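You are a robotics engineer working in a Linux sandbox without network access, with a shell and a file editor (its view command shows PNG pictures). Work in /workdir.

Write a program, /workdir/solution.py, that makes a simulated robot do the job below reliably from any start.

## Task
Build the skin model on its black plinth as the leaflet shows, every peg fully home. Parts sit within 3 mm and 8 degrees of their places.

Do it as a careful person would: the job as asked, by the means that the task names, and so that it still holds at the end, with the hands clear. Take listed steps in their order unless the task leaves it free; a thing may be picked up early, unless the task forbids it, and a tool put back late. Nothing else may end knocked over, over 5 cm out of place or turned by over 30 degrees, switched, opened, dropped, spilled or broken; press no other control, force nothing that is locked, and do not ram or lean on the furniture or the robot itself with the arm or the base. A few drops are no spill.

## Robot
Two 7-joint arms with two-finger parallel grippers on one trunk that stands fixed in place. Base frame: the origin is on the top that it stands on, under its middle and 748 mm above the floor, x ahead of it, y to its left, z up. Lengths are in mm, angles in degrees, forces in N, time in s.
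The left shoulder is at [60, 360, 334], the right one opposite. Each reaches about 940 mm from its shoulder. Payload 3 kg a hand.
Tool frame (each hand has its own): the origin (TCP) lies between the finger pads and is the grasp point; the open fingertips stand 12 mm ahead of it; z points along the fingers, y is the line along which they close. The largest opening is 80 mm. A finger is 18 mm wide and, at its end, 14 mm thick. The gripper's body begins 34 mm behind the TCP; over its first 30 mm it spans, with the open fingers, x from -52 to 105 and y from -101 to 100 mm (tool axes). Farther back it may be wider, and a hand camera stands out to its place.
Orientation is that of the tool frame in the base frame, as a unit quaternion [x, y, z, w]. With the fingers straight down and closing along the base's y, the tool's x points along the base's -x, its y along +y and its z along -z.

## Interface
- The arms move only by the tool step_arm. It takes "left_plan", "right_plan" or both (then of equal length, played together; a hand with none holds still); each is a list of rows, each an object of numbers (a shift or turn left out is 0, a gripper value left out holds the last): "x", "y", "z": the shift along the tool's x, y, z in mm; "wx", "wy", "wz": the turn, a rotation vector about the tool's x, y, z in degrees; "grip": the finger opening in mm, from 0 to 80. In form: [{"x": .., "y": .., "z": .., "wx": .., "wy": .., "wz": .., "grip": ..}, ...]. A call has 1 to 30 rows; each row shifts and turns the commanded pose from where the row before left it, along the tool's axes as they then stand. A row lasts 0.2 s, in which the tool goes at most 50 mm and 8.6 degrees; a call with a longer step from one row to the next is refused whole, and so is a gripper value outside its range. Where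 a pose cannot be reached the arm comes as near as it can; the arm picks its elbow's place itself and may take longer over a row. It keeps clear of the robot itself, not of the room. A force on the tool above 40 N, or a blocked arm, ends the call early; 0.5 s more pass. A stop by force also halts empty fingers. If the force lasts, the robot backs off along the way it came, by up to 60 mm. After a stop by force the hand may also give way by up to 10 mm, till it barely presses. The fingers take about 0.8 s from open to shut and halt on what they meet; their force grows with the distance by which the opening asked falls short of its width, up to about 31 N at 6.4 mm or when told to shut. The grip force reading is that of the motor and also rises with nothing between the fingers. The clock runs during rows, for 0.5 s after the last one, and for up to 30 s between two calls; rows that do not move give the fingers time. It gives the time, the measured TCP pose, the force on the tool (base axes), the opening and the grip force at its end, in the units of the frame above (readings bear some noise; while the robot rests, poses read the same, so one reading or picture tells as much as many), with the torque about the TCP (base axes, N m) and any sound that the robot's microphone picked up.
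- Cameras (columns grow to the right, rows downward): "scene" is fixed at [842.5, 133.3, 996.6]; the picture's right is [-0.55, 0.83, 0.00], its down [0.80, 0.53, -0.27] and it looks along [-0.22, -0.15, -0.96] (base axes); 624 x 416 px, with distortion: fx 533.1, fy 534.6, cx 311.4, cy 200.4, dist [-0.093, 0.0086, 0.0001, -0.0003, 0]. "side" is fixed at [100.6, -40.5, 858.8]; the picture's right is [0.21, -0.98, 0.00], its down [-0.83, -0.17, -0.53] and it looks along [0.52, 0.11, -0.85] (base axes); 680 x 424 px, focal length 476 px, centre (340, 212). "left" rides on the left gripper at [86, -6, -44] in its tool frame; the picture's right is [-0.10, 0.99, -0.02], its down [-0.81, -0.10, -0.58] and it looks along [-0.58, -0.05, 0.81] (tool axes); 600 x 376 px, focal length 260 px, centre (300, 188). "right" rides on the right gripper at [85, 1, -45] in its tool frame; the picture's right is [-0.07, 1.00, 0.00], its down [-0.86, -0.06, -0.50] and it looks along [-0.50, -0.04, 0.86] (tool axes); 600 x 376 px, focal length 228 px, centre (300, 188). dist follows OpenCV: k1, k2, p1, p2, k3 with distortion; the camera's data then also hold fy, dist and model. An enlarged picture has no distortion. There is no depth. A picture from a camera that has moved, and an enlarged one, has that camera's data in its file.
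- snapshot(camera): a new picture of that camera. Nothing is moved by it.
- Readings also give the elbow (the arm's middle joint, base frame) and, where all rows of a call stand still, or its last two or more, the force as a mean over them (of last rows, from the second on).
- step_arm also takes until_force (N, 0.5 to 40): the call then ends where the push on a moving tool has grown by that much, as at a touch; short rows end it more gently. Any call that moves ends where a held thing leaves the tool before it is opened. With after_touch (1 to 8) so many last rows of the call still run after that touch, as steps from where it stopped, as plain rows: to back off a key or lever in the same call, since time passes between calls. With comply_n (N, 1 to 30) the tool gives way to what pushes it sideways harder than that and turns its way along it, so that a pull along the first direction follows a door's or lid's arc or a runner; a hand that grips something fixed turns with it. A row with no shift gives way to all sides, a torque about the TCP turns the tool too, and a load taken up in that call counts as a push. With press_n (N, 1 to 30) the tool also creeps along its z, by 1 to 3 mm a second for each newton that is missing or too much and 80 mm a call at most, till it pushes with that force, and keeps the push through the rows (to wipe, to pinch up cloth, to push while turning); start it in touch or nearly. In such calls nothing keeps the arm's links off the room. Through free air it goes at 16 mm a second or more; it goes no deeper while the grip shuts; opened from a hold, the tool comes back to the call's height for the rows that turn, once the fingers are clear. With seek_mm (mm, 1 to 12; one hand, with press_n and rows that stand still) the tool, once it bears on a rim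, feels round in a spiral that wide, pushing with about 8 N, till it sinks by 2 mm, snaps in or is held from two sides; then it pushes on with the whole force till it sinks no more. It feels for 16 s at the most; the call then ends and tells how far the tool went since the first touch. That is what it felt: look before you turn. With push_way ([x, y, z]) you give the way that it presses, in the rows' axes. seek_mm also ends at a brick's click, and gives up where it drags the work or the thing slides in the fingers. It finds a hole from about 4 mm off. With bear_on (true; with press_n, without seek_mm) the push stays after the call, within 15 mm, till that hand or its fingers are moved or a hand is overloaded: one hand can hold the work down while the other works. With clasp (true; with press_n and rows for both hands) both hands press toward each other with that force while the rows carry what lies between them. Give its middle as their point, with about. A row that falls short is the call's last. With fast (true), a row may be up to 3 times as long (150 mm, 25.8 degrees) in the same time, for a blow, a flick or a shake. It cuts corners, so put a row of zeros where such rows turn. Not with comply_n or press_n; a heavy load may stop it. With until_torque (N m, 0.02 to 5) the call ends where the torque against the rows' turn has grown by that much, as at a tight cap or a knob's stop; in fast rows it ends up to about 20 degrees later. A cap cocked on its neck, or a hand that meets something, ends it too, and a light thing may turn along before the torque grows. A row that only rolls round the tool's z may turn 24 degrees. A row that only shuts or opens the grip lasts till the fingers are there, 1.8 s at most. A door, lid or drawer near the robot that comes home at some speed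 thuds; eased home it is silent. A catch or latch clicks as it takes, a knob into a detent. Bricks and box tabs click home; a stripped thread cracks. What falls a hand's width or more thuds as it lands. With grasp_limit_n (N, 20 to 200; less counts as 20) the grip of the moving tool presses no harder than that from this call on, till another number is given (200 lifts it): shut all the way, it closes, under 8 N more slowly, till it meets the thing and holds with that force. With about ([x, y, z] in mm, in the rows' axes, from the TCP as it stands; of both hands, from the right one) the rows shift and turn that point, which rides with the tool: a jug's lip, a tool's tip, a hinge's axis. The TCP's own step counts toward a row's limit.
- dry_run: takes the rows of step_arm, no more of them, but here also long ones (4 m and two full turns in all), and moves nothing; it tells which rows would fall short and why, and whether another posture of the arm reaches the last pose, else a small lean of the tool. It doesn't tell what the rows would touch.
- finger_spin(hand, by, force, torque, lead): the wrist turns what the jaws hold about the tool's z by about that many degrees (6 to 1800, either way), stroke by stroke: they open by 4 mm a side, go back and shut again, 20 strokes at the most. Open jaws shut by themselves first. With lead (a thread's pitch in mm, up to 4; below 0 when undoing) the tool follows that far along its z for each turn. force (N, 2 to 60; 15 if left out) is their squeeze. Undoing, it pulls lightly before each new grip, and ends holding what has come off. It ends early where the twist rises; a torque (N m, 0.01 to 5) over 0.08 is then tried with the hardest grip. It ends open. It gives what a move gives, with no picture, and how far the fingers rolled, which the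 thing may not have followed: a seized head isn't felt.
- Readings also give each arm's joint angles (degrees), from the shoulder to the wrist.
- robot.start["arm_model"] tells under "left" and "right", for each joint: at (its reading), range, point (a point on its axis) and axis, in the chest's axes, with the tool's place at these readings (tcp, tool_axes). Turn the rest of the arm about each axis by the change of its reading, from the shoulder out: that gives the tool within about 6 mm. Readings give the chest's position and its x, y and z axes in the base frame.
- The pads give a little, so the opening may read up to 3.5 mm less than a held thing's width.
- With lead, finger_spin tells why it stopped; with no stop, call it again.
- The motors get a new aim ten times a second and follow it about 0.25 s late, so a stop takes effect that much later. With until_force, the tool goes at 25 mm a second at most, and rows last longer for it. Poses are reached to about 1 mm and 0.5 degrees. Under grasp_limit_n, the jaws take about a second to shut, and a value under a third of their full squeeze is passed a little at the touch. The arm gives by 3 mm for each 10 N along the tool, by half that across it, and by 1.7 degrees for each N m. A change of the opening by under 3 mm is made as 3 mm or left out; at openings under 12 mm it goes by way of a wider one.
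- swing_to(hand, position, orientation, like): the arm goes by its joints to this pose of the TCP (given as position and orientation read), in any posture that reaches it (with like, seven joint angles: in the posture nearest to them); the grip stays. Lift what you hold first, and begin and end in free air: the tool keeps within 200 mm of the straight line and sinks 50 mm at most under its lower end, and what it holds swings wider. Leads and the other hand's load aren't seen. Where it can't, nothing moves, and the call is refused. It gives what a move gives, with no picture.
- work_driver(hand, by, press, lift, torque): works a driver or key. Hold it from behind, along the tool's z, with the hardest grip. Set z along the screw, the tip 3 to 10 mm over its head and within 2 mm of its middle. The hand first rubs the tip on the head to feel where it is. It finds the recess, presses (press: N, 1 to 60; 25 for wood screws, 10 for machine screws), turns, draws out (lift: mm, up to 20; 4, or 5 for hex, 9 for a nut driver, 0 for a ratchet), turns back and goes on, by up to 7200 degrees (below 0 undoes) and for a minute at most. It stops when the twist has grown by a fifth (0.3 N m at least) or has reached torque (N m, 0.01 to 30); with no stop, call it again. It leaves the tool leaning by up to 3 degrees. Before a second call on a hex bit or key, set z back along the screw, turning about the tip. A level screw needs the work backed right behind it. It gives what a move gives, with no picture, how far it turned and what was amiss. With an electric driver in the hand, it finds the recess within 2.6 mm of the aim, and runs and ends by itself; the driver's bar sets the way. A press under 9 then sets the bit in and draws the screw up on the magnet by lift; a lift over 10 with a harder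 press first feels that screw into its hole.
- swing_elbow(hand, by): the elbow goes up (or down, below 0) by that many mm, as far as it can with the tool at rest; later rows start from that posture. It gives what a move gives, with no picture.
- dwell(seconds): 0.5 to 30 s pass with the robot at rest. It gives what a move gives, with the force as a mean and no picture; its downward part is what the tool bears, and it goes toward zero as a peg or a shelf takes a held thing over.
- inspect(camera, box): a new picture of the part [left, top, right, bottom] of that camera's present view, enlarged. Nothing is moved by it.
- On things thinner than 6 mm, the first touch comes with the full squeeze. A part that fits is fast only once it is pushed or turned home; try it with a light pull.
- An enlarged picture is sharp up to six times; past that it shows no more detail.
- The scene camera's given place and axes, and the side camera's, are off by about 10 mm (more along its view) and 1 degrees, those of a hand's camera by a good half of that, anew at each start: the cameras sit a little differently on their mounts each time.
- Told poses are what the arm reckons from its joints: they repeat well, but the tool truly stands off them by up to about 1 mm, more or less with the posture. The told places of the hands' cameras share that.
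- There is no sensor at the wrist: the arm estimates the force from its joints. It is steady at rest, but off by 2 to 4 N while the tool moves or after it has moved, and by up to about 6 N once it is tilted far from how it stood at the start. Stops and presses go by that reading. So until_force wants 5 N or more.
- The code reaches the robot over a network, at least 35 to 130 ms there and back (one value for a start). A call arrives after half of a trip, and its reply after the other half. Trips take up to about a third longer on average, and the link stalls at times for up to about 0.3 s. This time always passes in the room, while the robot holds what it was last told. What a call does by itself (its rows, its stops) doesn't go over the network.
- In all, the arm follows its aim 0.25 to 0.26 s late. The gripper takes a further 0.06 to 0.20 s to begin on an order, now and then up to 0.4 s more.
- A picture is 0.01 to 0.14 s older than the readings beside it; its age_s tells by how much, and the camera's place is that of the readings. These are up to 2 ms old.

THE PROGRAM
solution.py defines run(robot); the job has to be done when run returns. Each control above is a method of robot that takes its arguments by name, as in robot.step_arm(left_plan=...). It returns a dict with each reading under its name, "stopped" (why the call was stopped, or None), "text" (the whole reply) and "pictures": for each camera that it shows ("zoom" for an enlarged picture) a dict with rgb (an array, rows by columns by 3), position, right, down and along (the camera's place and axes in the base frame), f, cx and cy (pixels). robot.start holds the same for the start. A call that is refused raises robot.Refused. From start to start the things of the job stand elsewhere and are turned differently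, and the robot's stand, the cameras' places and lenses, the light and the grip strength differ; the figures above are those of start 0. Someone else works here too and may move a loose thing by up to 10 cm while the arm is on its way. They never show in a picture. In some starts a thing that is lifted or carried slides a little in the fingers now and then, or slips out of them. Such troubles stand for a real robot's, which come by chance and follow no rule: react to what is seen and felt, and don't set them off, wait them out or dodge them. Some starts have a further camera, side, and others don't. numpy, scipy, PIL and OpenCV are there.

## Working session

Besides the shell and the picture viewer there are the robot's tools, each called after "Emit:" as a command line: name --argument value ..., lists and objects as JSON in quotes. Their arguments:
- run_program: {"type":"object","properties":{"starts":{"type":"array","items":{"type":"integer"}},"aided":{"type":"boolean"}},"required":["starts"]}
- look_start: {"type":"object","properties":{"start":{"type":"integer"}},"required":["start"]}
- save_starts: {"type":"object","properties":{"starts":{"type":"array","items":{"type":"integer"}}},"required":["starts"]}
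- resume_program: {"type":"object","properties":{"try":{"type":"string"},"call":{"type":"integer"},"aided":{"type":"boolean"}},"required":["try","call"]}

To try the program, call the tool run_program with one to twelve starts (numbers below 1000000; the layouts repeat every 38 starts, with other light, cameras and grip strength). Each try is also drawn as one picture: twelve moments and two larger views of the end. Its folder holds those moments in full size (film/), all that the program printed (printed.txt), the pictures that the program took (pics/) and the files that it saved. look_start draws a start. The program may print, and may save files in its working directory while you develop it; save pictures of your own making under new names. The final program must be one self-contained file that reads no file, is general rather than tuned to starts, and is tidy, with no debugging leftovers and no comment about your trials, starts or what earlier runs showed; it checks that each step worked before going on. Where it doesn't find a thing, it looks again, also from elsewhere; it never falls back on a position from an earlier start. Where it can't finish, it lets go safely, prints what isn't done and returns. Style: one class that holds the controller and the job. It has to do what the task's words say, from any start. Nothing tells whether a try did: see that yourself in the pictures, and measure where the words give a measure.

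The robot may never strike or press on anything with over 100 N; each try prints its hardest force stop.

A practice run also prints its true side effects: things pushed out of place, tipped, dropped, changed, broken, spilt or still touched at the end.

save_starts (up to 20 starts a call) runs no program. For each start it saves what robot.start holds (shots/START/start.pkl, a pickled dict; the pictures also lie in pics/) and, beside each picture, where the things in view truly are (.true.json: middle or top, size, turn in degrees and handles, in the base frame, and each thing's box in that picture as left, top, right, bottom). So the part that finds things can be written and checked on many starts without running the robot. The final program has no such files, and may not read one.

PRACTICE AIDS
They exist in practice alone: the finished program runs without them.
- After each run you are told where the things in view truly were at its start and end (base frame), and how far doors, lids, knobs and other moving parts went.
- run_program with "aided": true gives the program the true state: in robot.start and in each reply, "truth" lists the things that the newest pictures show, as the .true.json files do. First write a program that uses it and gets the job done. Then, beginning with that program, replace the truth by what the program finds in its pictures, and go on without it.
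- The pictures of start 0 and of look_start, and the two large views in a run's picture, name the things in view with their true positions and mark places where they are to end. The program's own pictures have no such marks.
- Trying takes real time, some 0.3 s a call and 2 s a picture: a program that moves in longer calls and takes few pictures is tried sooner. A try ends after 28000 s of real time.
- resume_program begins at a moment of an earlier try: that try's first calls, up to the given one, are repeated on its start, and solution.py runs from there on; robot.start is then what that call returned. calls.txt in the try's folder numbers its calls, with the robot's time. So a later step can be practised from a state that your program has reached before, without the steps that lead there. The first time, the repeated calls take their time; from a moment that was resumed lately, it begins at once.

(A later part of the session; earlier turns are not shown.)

```bash
cd /workdir && cat src/60_moving.py
```

```text
    # ------------------------------------------------------------ moving

    def command(self, control, **arguments):
        """Runs one control and keeps its readings; tells whether it ran to its end."""
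        try:
            reply = control(**arguments)
        except self.robot.Refused as refusal:
            raise Setback(f'a move was refused: {refusal}') from refusal
        self.state.update(reply)
        if self.load:
            name, hand = self.load.name, self.load.hand
            self.poses[name] = self.tool(hand) @ self.load.pose
            if self.gap(hand) < 1.5 or 'left the tool' in (reply['stopped'] or ''):
                self.load = None
                del self.poses[name]
                raise Setback(f'the {PARTS[name].title} slipped out of the fingers')
        return not reply['stopped']

    def play(self, hand, rows, **options):
        return all(self.command(self.robot.step_arm, **{hand + '_plan': rows[i:i + 30]}, **options)
                   for i in range(0, len(rows), 30))

    def set_grip(self, hand, opening):
        if abs(self.gap(hand) - opening) > 2:
            self.play(hand, [{'grip': float(min(opening, 80))}])

    def rows(self, hand, poses):
        poses = [self.tool(hand), *poses]
        steps = [inverse(a) @ b for a, b in zip(poses, poses[1:])]
        steps = [np.r_[step[:3, 3], np.degrees(rotation_between(UPRIGHT, step))].tolist() for step in steps]
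        return [dict(zip(('x', 'y', 'z', 'wx', 'wy', 'wz'), step)) for step in steps]

    def move(self, hand, *targets, pace=40, **options):
        """Moves the tool in straight lines through the targets; tells whether nothing stopped it."""
        poses = [pose for a, b in zip([self.tool(hand), *targets], targets) for pose in between(a, b, pace)]
        return self.play(hand, self.rows(hand, poses), **options)

    def go(self, hand, *targets, **options):
        """A move that has to arrive."""
        if not self.move(hand, *targets, **options):
            raise Setback(f'the {hand} hand met something on its way')
        distance, angle = separation(self.tool(hand), targets[-1])
        if distance > 12 or angle > 5:
            raise Setback(f'the {hand} hand fell short of its aim')

    def settle(self, hand, target):
        """Closes in on a pose near by until it is met exactly."""
        self.go(hand, target, until_force=12)
        for _ in range(5):
            distance, angle = separation(self.tool(hand), raised(target, 0.7 * (self.tool(hand) - target)[2, 3]))
            if distance < 0.4 and angle < 0.25:
                break
            tool = self.tool(hand)
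            self.move(hand, nudged(tool, 0.65 * np.r_[(target - tool)[:3, 3], rotation_between(tool, target)], tool[:3, 3]))

    def overhead(self, tool, height=SWING_HEIGHT):
        """The pose lifted until all of the gripper is that high over the table."""
        floor = self.table_height() if 'table' in self.poses else 0
        return raised(tool, max(0, floor + height - height_range(gripper(tool, 80))[0]))

    def rise(self, hand):
        """Takes a hand straight up as far as it goes, and then aside if the other arm is in its way."""
        target = self.overhead(self.tool(hand))
        if target[2, 3] > self.tool(hand)[2, 3] + 15:
            self.move(hand, raised(self.tool(hand), 5), raised(self.tool(hand), 15), target)
        if target[2, 3] > self.tool(hand)[2, 3] + 15:
            away = unit((self.tool(hand) - self.tool(OTHER[hand]))[:3, 3] * (1, 1, 0))
            self.move(hand, frame(50 * away) @ target, until_force=10)
        if target[2, 3] > self.tool(hand)[2, 3] + 15 and clearance(self.body(hand), self.things(), 60) < 60:
            raise Setback(f'the {hand} hand does not come clear')

    def swing(self, hand, tool, joints=None):
        """Takes an empty hand, high over everything, to above this pose."""
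        self.rise(hand)
        tool, arm = self.overhead(tool), self.arms[hand]
        if max(separation(self.tool(hand), tool)) > 3:
            like = postures(arm, [tool]) if joints is None else reach(arm, [tool], [joints])
            if not self.command(self.robot.swing_to, hand=hand, position=tool[:3, 3].tolist(), like=like[0][0].tolist(),
                                orientation=Rotation.from_matrix(tool[:3, :3]).as_quat().tolist()):
                raise Setback(f'the {hand} arm was stopped in a swing')

    def park(self, hand):
        self.swing(hand, PARKING[hand])
        self.set_grip(hand, 80)

    def lower(self, hand, target):
        """Goes straight down: briskly over all things, then feeling its way."""
        top = self.overhead(target, 150)
        if target[2, 3] + 5 < top[2, 3] < self.tool(hand)[2, 3]:
            self.go(hand, top, pace=30)
        self.go(hand, target, until_force=10)

    def routes(self, target):
        """Ways for the loaded hand to the target, just clear over all things.  The first bend so as to
        keep the load low, over open ground and away from the table's edge."""
        hand, name = self.load.hand, self.load.name
        inland, room = self.inland(), self.open_ground(name)
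        ground = np.maximum(skyline(self.things(name), CARRY_ROOM[name]), self.table_height() + 26)
        bodies = gripper(UPRIGHT, self.gap(hand)) + [(self.shapes[name], self.load.pose)]
        skin = np.vstack([apply(pose, shape.skin) for shape, pose in bodies])

        def bent(line, bend):
            poses, bows = line.copy(), np.arange(1, len(bend) + 1)
            poses[:, :2, 3] += np.sin(np.outer(np.linspace(0, np.pi, len(line)), bows)) / bows @ bend
            points = skin @ np.swapaxes(poses[:, :3, :3], 1, 2) + poses[:, None, :3, 3]
            heights = poses[:, 2, 3] + (look_up(ground, points) - points[..., 2]).max(1)
            heights[[0, -1]] = np.maximum(heights, line[:, 2, 3])[[0, -1]]
            heights = np.minimum(np.maximum.accumulate(heights), np.maximum.accumulate(heights[::-1])[::-1])
            poses[:, 2, 3] = ndimage.maximum_filter1d(heights, 3)
            places = (np.array([line[0], *poses, target]) @ self.load.pose @ frame(self.shapes[name].middle))[:, :3, 3]
            risk = 0.12 + np.exp(-look_up(inland, places) / (1.5 * np.maximum(places[:, 2] - self.table_height(), 1)))
            risk += 0.15 * np.exp(-look_up(room, places) / 30)
            return Record(cost=np.linalg.norm(np.diff(places, axis=0), axis=1) @ (risk[1:] + risk[:-1]), bend=bend, poses=poses)

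        for long_way in (False, True):
            line = np.array([self.tool(hand)] + between(self.tool(hand), target, 16, long_way))
            plain = [bent(line, np.array([(x, 0), (0, 0), (0, 0)])) for x in (0, 60, -60, 120)]
            best = min(plain, key=lambda route: route.cost)
            for size in np.linspace(70, 5, 250):
                best = min(best, bent(line, best.bend + self.rng.normal(size=(3, 2)) * size), key=lambda route: route.cost)
            yield from (route.poses for route in [best, *plain])

    def can_follow(self, hand, route):
        """Whether an arm can go along a route and leave upward from its end."""
        arm = self.arms[hand]
        for joints, margin in follow(arm, self.joints(hand), [*route, *between(route[-1], self.overhead(route[-1]), 40)]):
            if margin < 2 or clearance(limb(arm, joints)[WRIST], self.things(), 0) < -5:
                return False
        rows = self.rows(hand, route[::-1 - len(route) // 30][::-1])
        return 'would fall short' not in self.robot.dry_run(**{hand + '_plan': rows})['text']

    def carry(self, target):
        """Lifts the load and takes it, clear over all that is on the way, to the tool's target."""
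        hand = self.load.hand
        route = next((route for route in self.routes(target) if self.can_follow(hand, route)), None)
        if route is None:
            raise Setback(f'there is no way to carry the {PARTS[self.load.name].title}')
        self.go(hand, raised(self.tool(hand), min(15, route[0][2, 3] - self.tool(hand)[2, 3])), until_force=12)
        self.go(hand, *route)
        if route[-1][2, 3] > target[2, 3] + 1:
            self.go(hand, target, until_force=10)
```

```bash
cd /workdir && cat src/70_planning.py
```

```text
    # ------------------------------------------------------------ planning

    def crowding(self, tool, width, world, loose, spares):
        """Rates the room for the gripper, open and shut: a cost, the opening and the loose parts in its way."""
        world = {name: pose for name, pose in world.items()
                 if np.linalg.norm(apply(pose, self.shapes[name].middle) - tool[:3, 3]) < self.shapes[name].radius + 210}
        palm_room = {name: clearance([(PALM, tool)], [(self.shapes[name], pose)], 25) for name, pose in world.items()}
        options = []
        for spare in spares:
            option = Record(tool=tool, opening=min(width + spare, 80), cost=(16 - spare) / 12, in_way=set())
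            sweep = [(0, option.opening), (0, width), (14, option.opening), (14, width)][:4 if tool[2, 2] > -0.9 else 2]
            fingers = [finger for lift, gap in sweep for finger in gripper(raised(tool, lift), gap)[1:]]
            for name, pose in world.items():
                finger_room = clearance(fingers, [(self.shapes[name], pose)], 8)
                if finger_room > 1.2 and palm_room[name] > 4:
                    option.cost += 2.5 * (1 / finger_room - 1 / 8) * (name not in ('table', 'board'))
                    option.cost += 16 * (1 / palm_room[name] - 1 / 25)
                else:
                    option.cost += 10 if name in loose else np.inf
                    option.in_way.add(name)
            options.append(option)
            if option.cost < 0.7:
                break
        return min(options, key=lambda option: option.cost)

    def has_room(self, hand, joints, things):
        """Whether an arm in this posture keeps clear of the things and of the parked other arm."""
        beads = limb(self.arms[hand], joints)
        front = [(PALM, forward(self.arms[hand], joints)[0][0]), *beads[WRIST]]
        return clearance(front[1:], things, 2) >= 2 and clearance(front, self.parked[OTHER[hand]], 50) >= 50

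    def stations(self, tools, width, world, loose, spares=(16, 8)):
        """Those of the tool poses that a hand can take up, each with its hand, posture and cost."""
        options = [self.crowding(tool, width, world, loose, spares) for tool in tools]
        options = [Record(**vars(option), index=i) for i, option in enumerate(options) if option.cost < np.inf]
        things, stations = [(self.shapes[name], pose) for name, pose in world.items()], []
        for hand in HANDS if options else ():
            arm = self.arms[hand]
            joints, margins = postures(arm, [option.tool for option in options])
            highs, high_margins = reach(arm, [self.overhead(option.tool) for option in options], joints, 12)
            for option, posture, high, margin in zip(options, joints, highs, np.minimum(margins, high_margins)):
                if margin > 6 and self.has_room(hand, posture, things) and self.has_room(hand, high, []):
                    cost = option.cost + max(0, 15 / margin - 0.6) + max(0, -SIDE[hand] * option.tool[1, 3]) / 300
                    cost += sum(failed.hand == hand and max(separation(failed.tool, option.tool)) < 28 for failed in self.failures)
                    stations.append(Record(**dict(vars(option), cost=cost), hand=hand, joints=posture))
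        return stations

    def is_linked(self, station, tool):
        """Whether an arm gets from its station straight to this pose, turning either way round."""
        ways = (between(station.tool, tool, 40, long_way)[::-3][::-1] for long_way in (False, True))
        return any(all(margin > 3 for _, margin in follow(self.arms[station.hand], station.joints, way)) for way in ways)

    def exact_grips(self, name, pose):
        """Ways to take a part by one of its holds."""
        part, lying = PARTS[name], abs(pose[2, 2]) < 0.8
        if part.round and lying:
            pose = pose @ turn('z', np.degrees(np.arctan2(pose[2, 1], pose[2, 0])))
        twins = [pose @ twin for twin in part.twins]
        if name == 'oil':
            twins += [twin @ frame((0, 0, part.height * self.scale)) @ turn('x', 180) for twin in twins]
        for (roll, x, z, width), pitch in itertools.product(part.holds, PITCHES):
            grip = frame(np.multiply((x, 0, z), self.scale)) @ fingers_down(roll, pitch)
            level = [twin for twin in twins if abs((twin @ grip)[2, 1]) < (0.2 if part.round else 0.5)]
            level = [twin for twin in level if (twin @ grip)[2, 2] < -0.55]
            by_stud = z - 12 > part.height
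            most = 1.5 if by_stud else 13 if lying else min(9, part.height - z + 7)
            for lift in [abs(pitch) / 10] if by_stud else (0, 3, 6, 9, 11, 13):
                if level and lift <= most:
                    tools = [raised(twin @ grip, lift) for twin in level]
                    cost = abs(x) / 15 + abs(pitch) / 18 + lift / 5 + (width != part.holds[0][3]) + 3 * by_stud
                    yield Record(cost=cost, width=width * self.scale, slack=0, twins=level, tools=tools,
                                 grip=inverse(level[0]) @ tools[0], shallow=by_stud or lying and lift > 7)

    def rough_grips(self, name, pose):
        """Ways to take a part from above, however it is rolled, if only to lay it down elsewhere."""
        shape, size = self.shapes[name], self.shapes[name].size
        for share, sense, lift in itertools.product((0, -0.1, 0.1, -0.2, 0.2, -0.35, 0.35), (1, -1), (0, 3, 6)):
            along = sense * pose[:3, size.argmax()]
            across = unit(np.cross(along, (0, 0, 1)))
            tool = frame(apply(pose, shape.middle) + share * size.max() * along, np.c_[along, across, np.cross(along, across)])
            section = (apply(pose, shape.skin) - tool[:3, 3]) @ tool[:3, :3]
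            low, high = np.percentile(section[abs(section[:, 0]) < 9], (0, 100), axis=0)
            depth = min(high[2] - low[2] - 1.5, 20) - lift
            if abs(along[2]) < 0.7 and depth > 2 + lift and abs(share) * size.max() < 60:
                tool = tool @ frame((0, (low[1] + high[1]) / 2, low[2] + depth - 12))
                yield Record(cost=3 + 6 * abs(share) + lift / 3, width=high[1] - low[1], slack=20, twins=[pose], tools=[tool],
                             grip=inverse(squared(pose, shape.middle, tool[:3, 2])) @ tool, shallow=depth < 7 and not lift)

    def grips(self, name, pose, rough):
        """Ways to hold a part that lies at this pose, the plainest first.  Each has a cost, the width between the
        fingers and its `slack`, the tool's pose on the part, and the part's twin poses with the tool's for each."""
        ways = [*self.exact_grips(name, pose), *(self.rough_grips(name, pose) if rough else ())]
        ways = [way for way in ways if clearance([(PALM, way.tools[0])], [(self.shapes[name], pose)], 3) >= 3]
        return sorted(ways, key=lambda way: way.cost)

    def plan(self, name, seat, world, loose):
        """The best way to take a part from where it lies in this world to the seat, or None."""
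        goals = [world[seat.host] @ seat.pose @ twin for twin in PARTS[name].twins]
        others = {other: pose for other, pose in world.items() if other != name}
        arriving = [(self.shapes[name], raised(goals[0], height)) for height in (0, 15, 30)]
        on_seat = {other for other in loose if other in others and clearance(arriving, [(self.shapes[other], others[other])]) < 2}
        best = Record(cost=np.inf)
        for way in self.grips(name, world[name], rough=not seat.entry and world[name][2, 2] < 0.98):
            if way.cost + 0.8 > best.cost or name in LAYERS and seat.entry and way.cost > 4.5:
                break
            picks = [pick for pick in self.stations(way.tools, way.width, others, loose) if way.cost + pick.cost < best.cost]
            if not picks:
                continue
            places = self.stations([goal @ way.grip for goal in goals], way.width, others, loose)
            pairs = [(way.cost + pick.cost + place.cost + abs(pick.joints - place.joints).max() / 250, pick, place)
                     for pick, place in itertools.product(picks, places) if pick.hand == place.hand]
            for cost, pick, place in sorted(pairs, key=lambda pair: pair[0])[:12]:
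                if cost < best.cost and not self.is_linked(pick, place.tool):
                    cost += 4
                if cost < best.cost:
                    best = Record(cost=cost, name=name, pick=pick, place=place, way=way, handover=None,
                                  pose=way.twins[pick.index], in_way=pick.in_way | place.in_way | on_seat,
                                  seat=Record(**dict(vars(seat), pose=seat.pose @ PARTS[name].twins[place.index])))
        return best if best.cost < np.inf else None

    def rehearse(self, world, last=None):
        """Goes through the rest of the job in thought; yields each part that would have to be moved first."""
        world, loose, name = dict(world), self.unbuilt(), ''
        while loose and name != last:
            name = loose.pop(0)
            seat = self.seat(name)
            if name in world:
                plan = self.plan(name, seat, world, loose)
                yield from sorted(plan.in_way) if plan else [name]
            world[name] = world[seat.host] @ seat.pose

    def table_seats(self, name, pose):
        """Free places on the table, well away from the plinth, for a part that lies as at this pose."""
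        shape, board = self.shapes[name], self.poses['board']
        attitude = frame(rotation=squared(pose, shape.middle)[:3, :3]) @ frame(-shape.middle)
        low, high = np.percentile(apply(attitude, shape.corners), (0, 100), axis=0)
        sole = box(*(np.arange(a - 10, b + 11, 4) for a, b in zip(low[:2], high[:2])), (0,))
        others, seats = self.things(name, 'board', 'table'), []
        free = self.bare & ndimage.binary_erosion(self.table, iterations=8)
        for x, y, yaw in self.rng.uniform((300, -520, 0), (700, 520, 360), (9000, 3)):
            place = frame((x, y, self.table_height() - low[2])) @ turn('z', yaw)
            cells = ((apply(place, sole) - GRID_ORIGIN) / CELL).T[1::-1]
            spots, edge = apply(inverse(board) @ place, sole)[:, :2], self.shapes['board'].high[:2]
            on_board = (abs(spots) < edge).all(1)
            if spots[:, 1].min() > -edge[1] and ndimage.map_coordinates(free, cells, order=0).all() and on_board.all() == on_board.any():
                place = raised(place, -self.shapes['board'].low[2] * on_board[0]) @ attitude
                room = clearance([(shape, place)], others, 50)
                tall = clearance([(shape, place)], self.thing('plinth') + self.thing('leaflet'), 170)
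                if room > 15 and tall > 40:
                    distance, angle = separation(pose, place)
                    distance += separation(self.poses['plinth'], place)[0]
                    seats.append((distance + angle * (name in LAYERS) - 4 * room - 5 * tall, place))
        taken = [], []
        for _, place in sorted(seats, key=lambda option: option[0]):
            same_side = taken[int(place[1, 3] > 0)]
            if len(same_side) < 16 and all(max(separation(place, other)) > 30 for other in same_side):
                same_side.append(place)
                yield Record(host='table', pose=inverse(self.poses['table']) @ place, entry=0)

    def spare_seats(self, name):
        """Places where a part can wait, the handiest first."""
        part, pose = PARTS[name], self.poses[name]
        yield from self.holder_seats(name)
        if not part.spares:
            yield from self.table_seats(name, frame(self.middle(name)) @ turn('z', np.degrees(np.arctan2(pose[1, 0], pose[0, 0]))))
        if name not in LAYERS and abs(pose[2, 2]) < 0.7:
            yield from self.table_seats(name, pose)
        if name in LAYERS and name == self.unbuilt()[0]:
            yield self.seat(name)

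    def meeting(self, name, ends):
        """Where both hands can hold a layer at once: each one's tool pose and posture, or None.
        `ends` are the ways and stations by which it is picked up and set down."""
        things, y = self.things(name), self.middle(name)[1]
        grips = {station.hand: way.grip for way, station in ends}
        bodies = [(PALM, grip @ frame((0, 0, back))) for grip in grips.values() for back in (0, -HANDOVER_ROOM)]
        options = []
        for side, yaw, roll in itertools.product((200, 80), range(0, 360, 30), (45, -45, 90, -90)):
            place = frame((520, np.clip(y, -side, side), self.table_height() + 90)) @ turn('z', yaw) @ turn('x', roll)
            if all((place @ grip)[2, 2] < 0.05 for grip in grips.values()):
                while clearance([(shape, place @ pose) for shape, pose in bodies + [(self.shapes[name], UPRIGHT)]], things, 40) < 40:
                    place = raised(place, 15)
                stands, least = {}, 30
                for hand, grip in grips.items():
                    (joints,), (margin,) = postures(self.arms[hand], [place @ grip])
                    away = place @ grip @ frame((0, 0, -HANDOVER_ROOM))
                    least = min(least, margin, *reach(self.arms[hand], [away, self.overhead(away)], [joints] * 2)[1])
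                    stands[hand] = Record(tool=place @ grip, joints=joints, limb=limb(self.arms[hand], joints)[WRIST])
                left, right = (stands[hand].limb for hand in HANDS)
                if least > 10 and clearance(left, right, 50) >= 50 and clearance(left + right, things, 20) >= 20:
                    options.append((place[2, 3] / 10 - least, stands))
        options = (stands for _, stands in sorted(options, key=lambda option: option[0]))
        return next((stands for stands in options if all(self.is_linked(end, stands[end.hand].tool) for _, end in ends)), None)

    def plan_handover(self, name, seat):
        """A way to set a fallen layer upright at the seat by passing it from hand to hand, or None."""
        others, loose = self.without(name), self.unbuilt()
        ends = []
        for pose, rough in (self.poses[name], True), (self.poses[seat.host] @ seat.pose, False):
            ways = [way for way in self.grips(name, pose, rough) if way.grip[0, 3] * np.sign(way.grip[0, 0]) > 25]
            ends.append([(way, stand) for way in ways for stand in self.stations(way.tools, way.width, others, loose)])
        pairs = sorted(itertools.product(*ends), key=lambda pair: sum(way.cost + stand.cost for way, stand in pair))
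        pairs = (((way, pick), (second, place)) for (way, pick), (second, place) in pairs
                 if pick.hand != place.hand and clearance([(PALM, way.grip)], [(PALM, second.grip)], 35) >= 35)
        for (way, pick), (second, place) in itertools.islice(pairs, 12):
            stands = self.meeting(name, [(way, pick), (second, place)])
            if stands:
                return Record(name=name, seat=seat, pose=self.poses[name], way=way, pick=pick, place=place,
                              handover=Record(way=second, stands=stands), in_way=pick.in_way | place.in_way)
        return None

    def plan_aside(self, name, avoid):
        """A way to move a part to where it hinders nothing, keeps off the bodies to avoid and can be
        taken when its turn comes, if only by way of a holder."""
        fallen, loose, fallback = name in LAYERS and self.poses[name][2, 2] < 0.7, self.unbuilt(), None
        for seat in self.spare_seats(name):
            world = dict(self.poses, **{name: self.poses[seat.host] @ seat.pose})
            if clearance([(self.shapes[name], world[name])], avoid) < 12:
                continue
            plan = self.plan_handover(name, seat) if fallen else self.plan(name, seat, self.poses, loose)
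            if plan and not (plan.in_way and fallback):
                holders = [] if seat.entry or fallback else self.holder_seats(name)
                if any(self.plan(name, holder, world, loose) for holder in holders) or name not in self.rehearse(world, name):
                    if not plan.in_way:
                        return plan
                    fallback = plan
        return fallback

    def shoves(self, name):
        """Ways to push a part over the table: a frame whose x is the line of the push, and the part's
        motion for each length of it.  Pushed off its middle, a part turns about its far end."""
        shape, middle = self.shapes[name], self.middle(name)
        half = self.poses[name][:3, shape.size.argmax()] * (1, 1, 0) * shape.size.max() / 2
        heading, lengths = np.degrees(np.arctan2(half[1], half[0])), (12, 24, 36, 50, 70, 95, 125, 160, 200)
        for angle in range(0, 360, 30) if name == 'oil' else (0, 8, -8, 90, -90, 180, 172, -172):
            line = frame(middle) @ turn('z', heading + angle)
            yield line, {length: frame(length * line[:3, 0]) for length in lengths if length < 3.5 * shape.radius}
        for angle, end, share in itertools.product((90, -90), (half, -half), (0.4, 0.7, 0.9)):
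            line, lever = frame(middle + share * end) @ turn('z', heading + angle), (1 + share) * end
            spin = np.r_[0, 0, 0, np.cross(lever, line[:3, 0])] / (lever @ lever + 1)
            yield line, {length: nudged(UPRIGHT, length * spin, middle - end) for length in lengths if length ** 2 < 0.4 * lever @ lever}

    def pushers(self, name, line):
        """Stations, best first, at which the shut fingers stand just behind a part on the line of a push."""
        (bottom, top), tools, costs = height_range(self.thing(name)), [], []
        skin = apply(inverse(line) @ self.poses[name], self.shapes[name].skin)
        for share, side in itertools.product(np.linspace(0, 1, 5 if top > bottom + 9 else 1), (0, 5, -5)):
            tip = bottom + 1.8 + share * min(top - bottom - 5, 22) - line[2, 3]
            lane = skin[(abs(skin[:, 1] - side) < 6) & (skin[:, 2] > tip + 2), 0]
            for yaw, pitch in itertools.product(range(0, 360, 45), (0, 25, -25)) if len(lane) else ():
                tool = line @ frame((lane.min() - 25, side, tip + abs(pitch) / 9)) @ fingers_down(yaw, pitch) @ frame((0, 0, -12))
                for _ in range(3):
                    tool = frame(line[:3, 0] * (clearance(gripper(tool, 0)[1:], self.thing(name)) - 2.2)) @ tool
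                tools.append(tool)
                costs.append(3 * share + abs(side) / (2 if yaw % 180 else 10) + yaw % 90 / 20 + abs(pitch) / 25)
        stands = self.stations(tools, 0, self.poses, [], spares=[0])
        for stand in stands:
            stand.cost += costs[stand.index]
        return sorted(stands, key=lambda stand: stand.cost)

    def plan_push(self, name):
        """A way to push a part to where it can be taken, or at least has more room; or None."""
        shape, pose, others, inland = self.shapes[name], self.poses[name], self.without(name), self.inland()
        room, grips = self.open_ground(name), [way for way in self.rough_grips(name, pose) if way.cost < 4.3]
        level = skyline(self.thing('board'), 0) < height_range(self.thing(name))[0] + 4
        prospect = np.minimum(room, 80) / 3 - ndimage.distance_transform_edt((np.minimum(room, inland) < 60) | ~level) * CELL / 4

        def ease(motion):
            takers = [self.stations([motion @ way.tools[0]], way.width, others, [], spares=[16]) for way in grips[::2] + grips[1:2]]
            return 25 * np.sqrt(sum(map(bool, takers))) + look_up(prospect, apply(motion, self.middle(name)))

        def leeway(motion):
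            return clearance([(shape, motion @ raised(pose, 3))], self.things(name), 2)

        options, at_rest = [], ease(UPRIGHT)
        for line, motions in self.shoves(name):
            gains = {}
            for length, motion in motions.items():
                if leeway(motion) < leeway(UPRIGHT) - 1 or look_up(inland, apply(motion, self.middle(name)) + 40 * line[:3, 0]) < 20:
                    break
                gains[length] = ease(motion) - at_rest - length / 8
            if max(gains.values(), default=0) > 1:
                options.append(({length: gain for length, gain in gains.items() if gain > 1}, line))
        best = Record(merit=-np.inf)
        for gains, line in sorted(options, key=lambda option: -max(option[0].values())):
            starts = self.pushers(name, line)[:25] if max(gains.values()) - 12 > best.merit else []
            for start, length in itertools.product(starts, sorted(gains, key=gains.get, reverse=True)[:3]):
                merit, path = gains[length] - 5 * start.cost, between(start.tool, frame(line[:3, 0] * (length + 3)) @ start.tool, 10)
                if merit > best.merit and [stand.hand for stand in self.stations(path, 0, others, [], [0])].count(start.hand) == len(path):
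                    best = Record(merit=merit, name=name, seat=None, start=start, end=path[-1])
        return best if best.merit > -np.inf else None

    def plan_room(self, name, waiting=(), avoid=()):
        """The first step toward moving a part out of the way, which may be to move a neighbour; or None."""
        plan, waiting = self.plan_aside(name, avoid), (name, *waiting)
        if plan and plan.in_way:
            hands = gripper(plan.pick.tool, plan.pick.opening) + gripper(plan.place.tool, plan.place.opening)
            plan = None if plan.in_way & set(waiting) else self.plan_room(min(plan.in_way), waiting, [*avoid, *hands])
        if not plan and (self.poses[name][2, 2] < 0.7 or not PARTS[name].spares):       # else a push would tip it
            plan = self.plan_push(name)
        surroundings = [(scaled(KNUCKLE, 1.8), frame(self.middle(name)))]
        for other in self.rng.permutation(self.unbuilt()).tolist() if len(waiting) == 1 else ():
            if not plan and other in self.without(name) and clearance(surroundings, self.thing(other)) < 0:
                plan = self.plan_room(other, waiting, surroundings)
        return plan

    def vantages(self, hand, points, names, eye):
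        """Poses and postures, best first, from which a free hand sees how the named things meet
        at these points, and from another side than the given eye."""
        arm, worker = self.arms[hand], self.body(OTHER[hand])
        target, size = points.mean(0), np.ptp(points, axis=0) / 2 + 1
        x, y, _ = eye - target

        def is_free(posture):
            own = gripper(forward(arm, posture)[0][0], 80) + limb(arm, posture)[FOREARM]
            return clearance(own, worker, 55) >= 55 and clearance(own, self.things(), 30) >= 30

        tools, merits = [], []
        for bearing, elevation, distance, pitch in itertools.product(range(0, 360, 15), (20, 32, 46), (300, 380), (0, -15, -30)):
            ray = (turn('z', bearing) @ turn('y', -elevation))[:3, 0]
            tools.append(frame(target + distance * ray) @ fingers_down(bearing + 180, pitch) @ frame(-self.mounts[hand][:3, 3]))
            framed = project(self.camera_at(hand, tools[-1]), points)[2].mean()
            merits.append(1.5 * abs(np.sin(np.radians(bearing) - np.arctan2(y, x))) + framed - elevation / 200 - distance / 1000)
        joints, margins = postures(arm, tools)
        merits, options = np.array(merits) + np.minimum(margins, 25) / 100, []
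        for i in np.argsort(-merits):
            if margins[i] > 8 and len(options) < 30 and is_free(joints[i]):
                camera, shares = self.camera_at(hand, tools[i]), []
                for name in names:
                    camera.screens = []
                    edges = visible_edges(camera, self.shapes[name], self.poses[name], [])[0]
                    edges = edges[(abs(edges - target) < size).all(1)]
                    camera.screens = gripper(tools[i], 80) + worker
                    shares.append(in_sight(camera, edges, self.things(name)).sum() / (len(edges) + 1))
                options.append((merits[i] + min(shares) + np.mean(shares), i))
        for _, i in sorted(options, reverse=True):
            high, margin = reach(arm, [self.overhead(tools[i])], [joints[i]])
            path = np.vstack([np.linspace(self.joints(hand), high[0], 10), np.linspace(high[0], joints[i], 4)])
            if margin[0] > 4 and all(map(is_free, path)):
                yield tools[i], joints[i]
```

```bash
cd /workdir && cat src/80_job.py; cat build.sh; cat debug.py
```

```text
    # ------------------------------------------------------------ the steps of the job

    def look_round(self, hand, scatter):
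        """Takes pictures of the table from all round, each from up to `scatter` mm beside a set place."""
        views = []
        for place, yaw, pitch in SURVEY:
            tools = [frame((place + shift * (1, 1, 0.5)) * (1, SIDE[hand], 1)) @ fingers_down(yaw * SIDE[hand] + shift[2] / 2, pitch)
                     @ frame(-self.mounts[hand][:3, 3]) for shift in self.rng.uniform(-scatter, scatter, (12, 3))]
            for tool, joints, margin in zip(tools, *postures(self.arms[hand], list(map(self.overhead, tools)))):
                if margin > 5 and self.has_room(hand, joints, self.things()):
                    self.swing(hand, tool, joints)
                    views.append(self.look(hand))
                    break
        self.park(hand)
        return views

    def survey(self):
        """Looks over the whole table, each time from other places, and locates every part."""
        first = 'leaflet' not in self.poses
        views = [view for hand in HANDS for view in self.look_round(hand, 20 if first else 45)]
        if first:
            self.find_board(views)
            self.find_leaflet(views)
        else:
            self.follow_board(views)
        self.map_table(views)
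        for name in PARTS:
            if name in self.poses and not self.is_still_there(views, name):
                del self.poses[name]
        self.find_parts(views)
        if first:
            self.calibrate(views, [name for name in self.poses if name in SHAPES], (1.5, 1))

    def find_parts(self, views):
        """Seeks each part that isn't known.  One shows better once those that hide it are known, or in another tint."""
        for tint in TINTS:
            missing = [name for name in SEARCH_ORDER if name not in self.poses]
            for view in views if missing else ():
                develop(view, self.white[view.hand] * tint)
            for name in missing:
                self.detect(views, name)

    def is_still_there(self, views, name):
        """Whether the views show a part where it is thought to be; a loose part's pose is refined."""
        pose, built = self.poses[name], self.is_built(name)
        self.fit(views, {name: (2, 2)}, (3, 2, 1))
        shift = np.linalg.norm(self.middle(name) - apply(pose, self.shapes[name].middle))
        credibility = self.credibility(views, name)
        if built:
            self.poses[name] = pose
        return credibility > (0.25 if built else 0.6) and shift < 3

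    def check_surroundings(self, hand):
        """Makes sure that no loose part near the hand has been moved."""
        views = [self.look(hand)]
        for name in set(self.unbuilt()) & set(self.poses):
            near = np.linalg.norm(self.middle(name)[:2] - self.tool(hand)[:2, 3]) < 130 + self.shapes[name].radius
            seen = self.evidence(views, name)
            if near and seen.count > 60 and seen.edges < 0.35 and seen.colour < 0.15:
                raise Setback(f'the {PARTS[name].title} is no longer where it was')

    def bounds(self, name, margin):
        shape = self.shapes[name]
        return apply(self.poses[name], box(*zip(shape.low - margin, shape.high + margin)))

    def locate_closely(self, hand, name, views):
        """Adds a close picture to the views and refines from them where a loose part lies."""
        views.append(self.look(hand, self.bounds(name, 10)))
        self.fit(views, {name: ((3, 3, 0.7, 1.5, 1.5, 3), frame(self.middle(name)))}, (4, 3, 2, 1))
        if self.credibility(views[-1:], name, 0.65) < 0.35:
            del self.poses[name]
            raise Setback(f'the {PARTS[name].title} is no longer where it was')

    def pick(self, plan):
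        name, hand, views = plan.name, plan.pick.hand, []
        self.poses[name], grip = plan.pose, inverse(plan.pose) @ plan.pick.tool
        self.park(OTHER[hand])
        self.swing(hand, plan.pick.tool, plan.pick.joints)
        self.locate_closely(hand, name, views)
        self.check_surroundings(hand)
        self.set_grip(hand, plan.pick.opening)
        hover = height_range(self.thing(name))[1] - self.table_height() + 20
        self.lower(hand, self.overhead(self.poses[name] @ grip, hover))
        self.locate_closely(hand, name, views)
        tool = self.poses[name] @ grip
        self.settle(hand, self.overhead(tool, hover - 10))
        if not self.move(hand, raised(tool, 4), *between(raised(tool, 4), raised(tool, -7 * plan.way.shallow), 1.5), until_force=7):
            if self.tool(hand)[2, 3] > tool[2, 3] + 3:
                raise Setback(f'the fingers met something beside the {PARTS[name].title}')
            self.move(hand, raised(self.tool(hand), 1))
        seen = self.evidence([self.look(hand, self.bounds(name, 10))], name)
        if seen.edges + seen.colour / 4 < 0.42:
            raise Setback(f'the {PARTS[name].title} does not lie between the fingers')
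        self.grasp(hand, name, plan.way, self.poses[name])

    def grasp(self, hand, name, way, origin):
        """Shuts the fingers on a part; `origin` is where it is to be put if the step is given up."""
        self.set_grip(hand, 0)
        if not max(way.width - way.slack - 4.5, 2) < self.gap(hand) < way.width + 3:
            self.set_grip(hand, way.width + 12)
            raise Setback(f'the fingers did not close on the {PARTS[name].title}')
        self.load = Record(name=name, hand=hand, pose=inverse(self.tool(hand)) @ self.poses[name], origin=origin)

    def hand_over(self, plan):
        """Passes the load to the other hand."""
        name, giver, taker, way = plan.name, plan.pick.hand, plan.place.hand, plan.handover.way
        stand, back = plan.handover.stands[taker], frame((0, 0, -HANDOVER_ROOM))
        self.carry(plan.handover.stands[giver].tool)
        self.set_grip(taker, way.width + 24)
        self.swing(taker, stand.tool @ back, stand.joints)
        self.lower(taker, stand.tool @ back)
        self.measure(name, plan.seat, self.bounds(name, 10))
        tool = self.poses[name] @ way.grip
        try:
            self.go(taker, tool @ back, tool, until_force=8)
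            self.grasp(taker, name, way, self.poses[plan.seat.host] @ plan.seat.pose)
        finally:
            free = OTHER[self.load.hand] if self.load else taker
            self.set_grip(free, 80)
            self.go(free, self.tool(free) @ back, pace=10)
        self.park(giver)

    def watch(self, seat, unlike):
        """Brings the free hand to where it sees the load meet its seat, across the view that a hand
        has now; tells whether there is such a place."""
        name, hand, eye = self.load.name, OTHER[self.load.hand], self.camera_at(unlike, self.tool(unlike)).pose[:3, 3]
        for tool, joints in itertools.islice(self.vantages(hand, self.joint_bounds(name, seat), (name, seat.host), eye), 4):
            try:
                self.swing(hand, tool, joints)
                self.lower(hand, tool)
                return True
            except Setback:
                if not self.load:
                    raise
        return False

    def joint_bounds(self, name, seat):
        """Corners of the space in which a part meets its seat."""
        shape, goal = self.shapes[name], self.poses[seat.host] @ seat.pose
        top = (inverse(goal) @ self.poses[name])[2, 3] + min(shape.high[2], 60)
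        return apply(goal, box(*zip(shape.low[:2] - 15, shape.high[:2] + 15), (-12, max(top, seat.entry + 20))))

    def measure(self, name, seat, points, earlier=()):
        """Measures with both cameras, and any earlier views, how a part, held or not, stands to its host."""
        views = [*earlier, *(self.look(hand, points) for hand in HANDS)]
        steady = [other for other in ('plinth', 'holders', *LAYERS) if other != name and self.is_built(other)]
        loose = {'follicle': ((0.3, 0.3, 0.3, 2, 2, 0.01), self.poses['follicle'])} if seat.host == 'follicle' else {}
        self.fit(views, loose, (3, 2), steady, shake=1.2)
        axes = self.tool(self.load.hand) if self.load else self.poses[name]
        spread = (4, 0.6, 4, 0.7, 7, 0.7) if self.load else (1, 1, 2, 2, 2, 1)
        for span in (12, 5) if self.load else (5,):
            self.snap(views, name, spread, axes, span)
        self.fit(views, dict(loose, **{name: (spread, axes)}), (2, 1.2, 0.8), steady, shake=0.6)
        if self.credibility(views, name, 0.65) < 0.35:
            raise Setback(f'the {PARTS[name].title} does not show where it should be')
        if self.load:
            self.load.pose = inverse(axes) @ self.poses[name]

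    def tool_over(self, seat, height, behind=0):
        """The tool's pose that has the load in line with its seat, this high over it."""
        goal = self.poses[seat.host] @ frame((0, behind, height)) @ seat.pose
        return goal @ inverse(self.load.pose)

    def feel_for_seat(self, seat):
        """Lowers the load and, if it comes to bear on the seat's rim, feels round for the way in."""
        hand = self.load.hand
        if not self.move(hand, self.tool_over(seat, seat.entry - 5), pace=2, until_force=6):
            self.play(hand, [{'z': 0}] * 5, press_n=8, seek_mm=3, push_way=(-self.tool(hand)[2, :3]).tolist())

    def insert(self, plan):
        """Carries the load to its seat and pushes it home."""
        name, hand, seat = plan.name, plan.place.hand, plan.seat
        self.carry(self.tool_over(seat, seat.entry + CARRY_ROOM[name] + 4, 36 * (name in LAYERS[1:])))
        if not self.watch(seat, unlike=hand):
            raise Setback('the free hand finds no view of the work')
        for again, force in enumerate((10, 16, 24)):
            self.measure(name, seat, self.joint_bounds(name, seat))
            self.go(hand, self.tool_over(seat, seat.entry + 12), self.tool_over(seat, seat.entry + 6), until_force=10)
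            views = [self.look(OTHER[hand], self.joint_bounds(name, seat))] if again else []
            if again:
                self.watch(seat, unlike=OTHER[hand])
            self.measure(name, seat, self.joint_bounds(name, seat), views)
            self.settle(hand, self.tool_over(seat, seat.entry + 2.5))
            if again:
                self.feel_for_seat(seat)
            self.move(hand, raised(self.tool(hand), self.tool_over(seat, -force)[2, 3] - self.tool(hand)[2, 3]), pace=2, until_force=force)
            self.measure(name, seat, np.vstack([self.joint_bounds(name, seat), self.bounds(name, 0)]))
            if self.is_seated(name, seat):
                return
            self.go(hand, raised(self.tool(hand), self.tool_over(seat, seat.entry + 14)[2, 3] - self.tool(hand)[2, 3]), pace=6)
        raise Setback(f'the {PARTS[name].title} does not go home')

    def set_down(self, tool):
        """Carries the load to over this pose of the tool and lowers it until it rests."""
        self.carry(raised(tool, CARRY_ROOM[self.load.name]))
        self.move(self.load.hand, raised(tool, -8), pace=2, until_force=7)

    def release(self, opening):
        hand, self.load = self.load.hand, None
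        self.set_grip(hand, opening)

    def transfer(self, plan):
        """Takes a part to its seat, lets go and checks that it stays there."""
        name, hand, seat = plan.name, plan.place.hand, plan.seat
        self.failures += [plan.pick, plan.place]
        self.pick(plan)
        if plan.handover:
            self.hand_over(plan)
        if seat.entry:
            self.insert(plan)
        else:
            self.set_down(plan.place.tool)
        self.release(plan.place.opening)
        clear = self.overhead(self.tool(hand), height_range(self.thing(name))[1] - self.table_height() + 20)
        self.go(hand, clear, pace=10)
        if seat.entry:
            self.measure(name, seat, np.vstack([self.joint_bounds(name, seat), self.bounds(name, 0)]))
            if not self.is_seated(name, seat, 4):
                raise Setback(f'the {PARTS[name].title} did not stay home')
            goal = self.poses[seat.host] @ seat.pose        # the pegs fix this more exactly than the pictures do
            self.poses[name] = frame(goal[:3, 3], self.poses[name][:3, :3]) if PARTS[name].round else goal
            self.park(OTHER[hand])
        else:
            self.locate_closely(hand, name, [])
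        del self.failures[-2:]

    def push(self, plan):
        """Sets the shut fingers down behind a part and pushes it along."""
        hand, tool = plan.start.hand, plan.start.tool
        self.failures.append(plan.start)
        self.park(OTHER[hand])
        self.swing(hand, tool, plan.start.joints)
        self.check_surroundings(hand)
        self.set_grip(hand, 0)
        self.lower(hand, raised(tool, 25))
        self.settle(hand, raised(tool, 22))
        self.go(hand, raised(tool, 4), until_force=7)
        self.move(hand, raised(tool, -1.5), pace=1.5, until_force=7)
        start = raised(self.tool(hand), 1.3)
        self.move(hand, start)
        self.move(hand, frame((plan.end - tool)[:3, 3]) @ start, pace=4, until_force=8)
        self.move(hand, frame(3 * unit((tool - plan.end)[:3, 3])) @ self.tool(hand))
        self.park(hand)

    def set_aside(self, name):
        plan = self.plan_room(name)
        if not plan:
            raise Setback(f'there is no room to take hold of the {PARTS[name].title}')
        if plan.seat:
            self.transfer(plan)
        else:
            self.push(plan)
            self.survey()

    def assemble(self):
        """Makes room for all that is still to be built, then builds it in order."""
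        for _ in PARTS:
            hindrance = next(self.rehearse(self.poses), None)
            if not hindrance:
                break
            self.set_aside(hindrance)
        for name in self.unbuilt():
            if name not in self.poses:
                raise Setback(f'the {PARTS[name].title} is not to be seen')
            plan = self.plan(name, self.seat(name), self.poses, [])
            if not plan:
                raise Setback(f'there is no room to fit the {PARTS[name].title}')
            self.transfer(plan)

    def put_back(self):
        """Sets the load down where it came from or on another free place, else on whatever lies under it."""
        name, hand, origin = self.load.name, self.load.hand, self.load.origin
        with contextlib.suppress(Setback):
            self.park(OTHER[hand])
        spares = (self.poses['table'] @ seat.pose for seat in self.table_seats(name, origin))
        for spot in itertools.islice(itertools.chain([origin], spares), 12):
            if not self.load:
                return
            tool = spot @ inverse(self.load.pose)
            if spot is origin or any(stand.hand == hand for stand in self.stations([tool], self.gap(hand), self.without(name), [])):
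                with contextlib.suppress(Setback):
                    return self.set_down(tool)
        if self.load:
            self.move(hand, raised(self.tool(hand), self.table_height() - self.middle(name)[2]), until_force=7)

    def let_go(self):
        """Puts back whatever is held and takes both hands away."""
        with contextlib.suppress(Setback):
            if self.load:
                self.put_back()
        self.load = None
        for hand in HANDS:
            if self.state[hand + '_finger_force'] > 3:
                self.set_grip(hand, self.gap(hand) + 12)
        for hand in HANDS[::-1]:
            with contextlib.suppress(Setback):      # one arm may have to wait for the other to leave
                self.park(hand)
        for hand in HANDS[::-1]:
            self.park(hand)

    def build(self):
        for _ in range(ROUNDS):
            try:
                self.let_go()
                self.survey()
                if set(PARTS) - set(self.poses):
                    self.survey()
                if not self.unbuilt():
                    print('The skin model is built.')
                    return
                self.assemble()
            except Setback as setback:
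                print(f'Looking again, as {setback}.')
        with contextlib.suppress(Setback):
            self.let_go()
        print('Not fitted:', ', '.join(PARTS[name].title for name in self.unbuilt()) or 'nothing')


def run(robot):
    SkinModelBuilder(robot).build()
#!/bin/bash
cd /workdir && cat src/*.py > core.py && python3 -c "import core" && cat core.py debug.py $1 > solution.py


import time as _time, pickle as _pickle, copy as _copy, traceback as _tb
np.set_printoptions(precision=1, suppress=True, linewidth=200)
def _d(a, b):
    o = inverse(a) @ b
    return np.r_[o[:3, 3], np.degrees(rotation_between(UPRIGHT, o))]
class Debug(SkinModelBuilder):
    def __init__(s, r):
        s.t0 = _time.time(); s.f = open('dbg.txt', 'w'); s.meta = []; s.marks = []; s.ncall = 0
        super().__init__(r)
        _pickle.dump({k: v for k, v in r.start.items() if k != 'pictures'}, open('start.pkl', 'wb'))
    def log(s, *a): print('%4d %4d #%d' % (_time.time() - s.t0, s.state['time'], len(s.meta)), *a, file=s.f, flush=True)
    def mem(s): return _copy.deepcopy({k: v for k, v in vars(s).items() if k not in ('robot', 'f', 'meta', 'marks', 'shapes', 'state', 'arms', 'table', 'bare', 'parked', 'failures')} | {'state': {k: v for k, v in s.state.items() if k.startswith(('left', 'right', 'time'))}})
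    def as_view(s, hand, p, cast=1):
        s.meta.append((hand, {k: v for k, v in p.items() if k != "rgb"} | {"cast": cast}, s.mem()))
        return super().as_view(hand, p, cast)
    def command(s, control, **k):
        def c(**k):
            r = control(**k); h = k.get('hand') or ('left' if 'left_plan' in k else 'right')
            if r['stopped']: s.log('   stop', h, r['stopped'][:75], np.array(r[h + '_position']), np.array(r[h + '_ft_force']))
            return r
        return super().command(c, **k)
    def survey(s, *a):
        s.log('survey'); super().survey(*a); s.log('surveyed; missing', [n for n in PARTS if n not in s.poses], 'unbuilt', s.unbuilt())
        s.marks.append(('survey', len(s.meta), s.mem(), s.table, s.bare))
    def detect(s, views, n):
        r = super().detect(views, n); s.log('   detect', n, *([s.middle(n), 'up %.2f' % s.poses[n][2, 2], 'cred %.2f' % s.credibility(views, n)] if n in s.poses else ['NONE'])); return r
    def is_still_there(s, views, n):
        r = super().is_still_there(views, n); c = s.credibility(views, n)
        if not r or c < .5: s.log('   still', n, r, '%.2f' % c)
        return r
    def transfer(s, p):
        g = inverse(p.pose) @ p.pick.tool
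        s.log('PLAN %s->%s %s c%.1f x%.0f z%.0f p%.0f o%.0f/%.0f' % (p.name, p.seat.host, p.pick.hand[0] + '>' * bool(p.handover) + 'R' * bool(p.way.slack), getattr(p, 'cost', 0), g[0, 3], g[2, 3], np.degrees(np.arccos(np.clip(-g[2, 2], -1, 1))), p.pick.opening, p.place.opening), s.middle(p.name))
        super().transfer(p)
    def push(s, p):
        s.log('PUSH', p.name, p.start.hand, p.start.tool[:3, 3], p.start.tool[:3, 2], (p.end - p.start.tool)[:3, 3]); super().push(p)
    def can_follow(s, h, r):
        ok = super().can_follow(h, r)
        if not ok: s.log('   route refused')
        return ok
    def feel_for_seat(s, seat):
        super().feel_for_seat(seat); s.log('   feel', s.state['stopped'])
    def follow_board(s, v):
        a = dict(s.poses); super().follow_board(v); d = np.array([separation(a[n], s.poses[n])[0] for n in ('holders', 'plinth')])
        if d.max() > .8: s.log('   SHIFT', d)
    def locate_closely(s, hand, n, views):
        a = s.poses[n]; super().locate_closely(hand, n, views); s.log('   close', _d(a, s.poses[n]), '%.2f' % s.credibility(views[-1:], n))
    def credibility(s, *a):
        s.cred = super().credibility(*a); return s.cred
    def grasp(s, hand, n, way, o):
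        try: super().grasp(hand, n, way, o)
        finally: s.log('   grasp', s.shut, '%.1f' % way.width, 'ev %.2f' % s.ev.edges, s.ev.count)
    def set_grip(s, hand, o):
        super().set_grip(hand, o)
        if o == 0: s.shut = s.gap(hand)
    def evidence(s, *a):
        s.ev = super().evidence(*a); return s.ev
    def watch(s, *a, **k):
        r = super().watch(*a, **k); hand = OTHER[s.load.hand]; s.log('   watch', s.tool(hand)[:3, 3], 'gap', s.gap(OTHER[hand]), *([] if r else ['NO VIEW'])); return r
    def measure(s, n, seat, *a):
        p = s.poses[n]
        try: return super().measure(n, seat, *a)
        finally: s.log('   meas', _d(p, s.poses[n]), 'seat', _d(s.poses[seat.host] @ seat.pose, s.poses[n]), '%.2f' % s.cred)
_si = Setback.__init__
def run(robot):
    b = Debug(robot)
    Setback.__init__ = lambda e, *a: (b.log('SETBACK', *a, *([b.tool(h)[:3, 3].round() for h in HANDS] if 'slip' in a[0] or 'hand' in a[0] else [])), _si(e, *a))[1]
    try: b.build()
    except Exception: b.log(_tb.format_exc()); print(_tb.format_exc()[-600:])
    finally:
        import resource; b.log('end', resource.getrusage(0).ru_maxrss >> 10, 'MB', int(_time.process_time()), 'cpu'); _pickle.dump((b.meta, b.marks), open('meta.pkl', 'wb'))
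```

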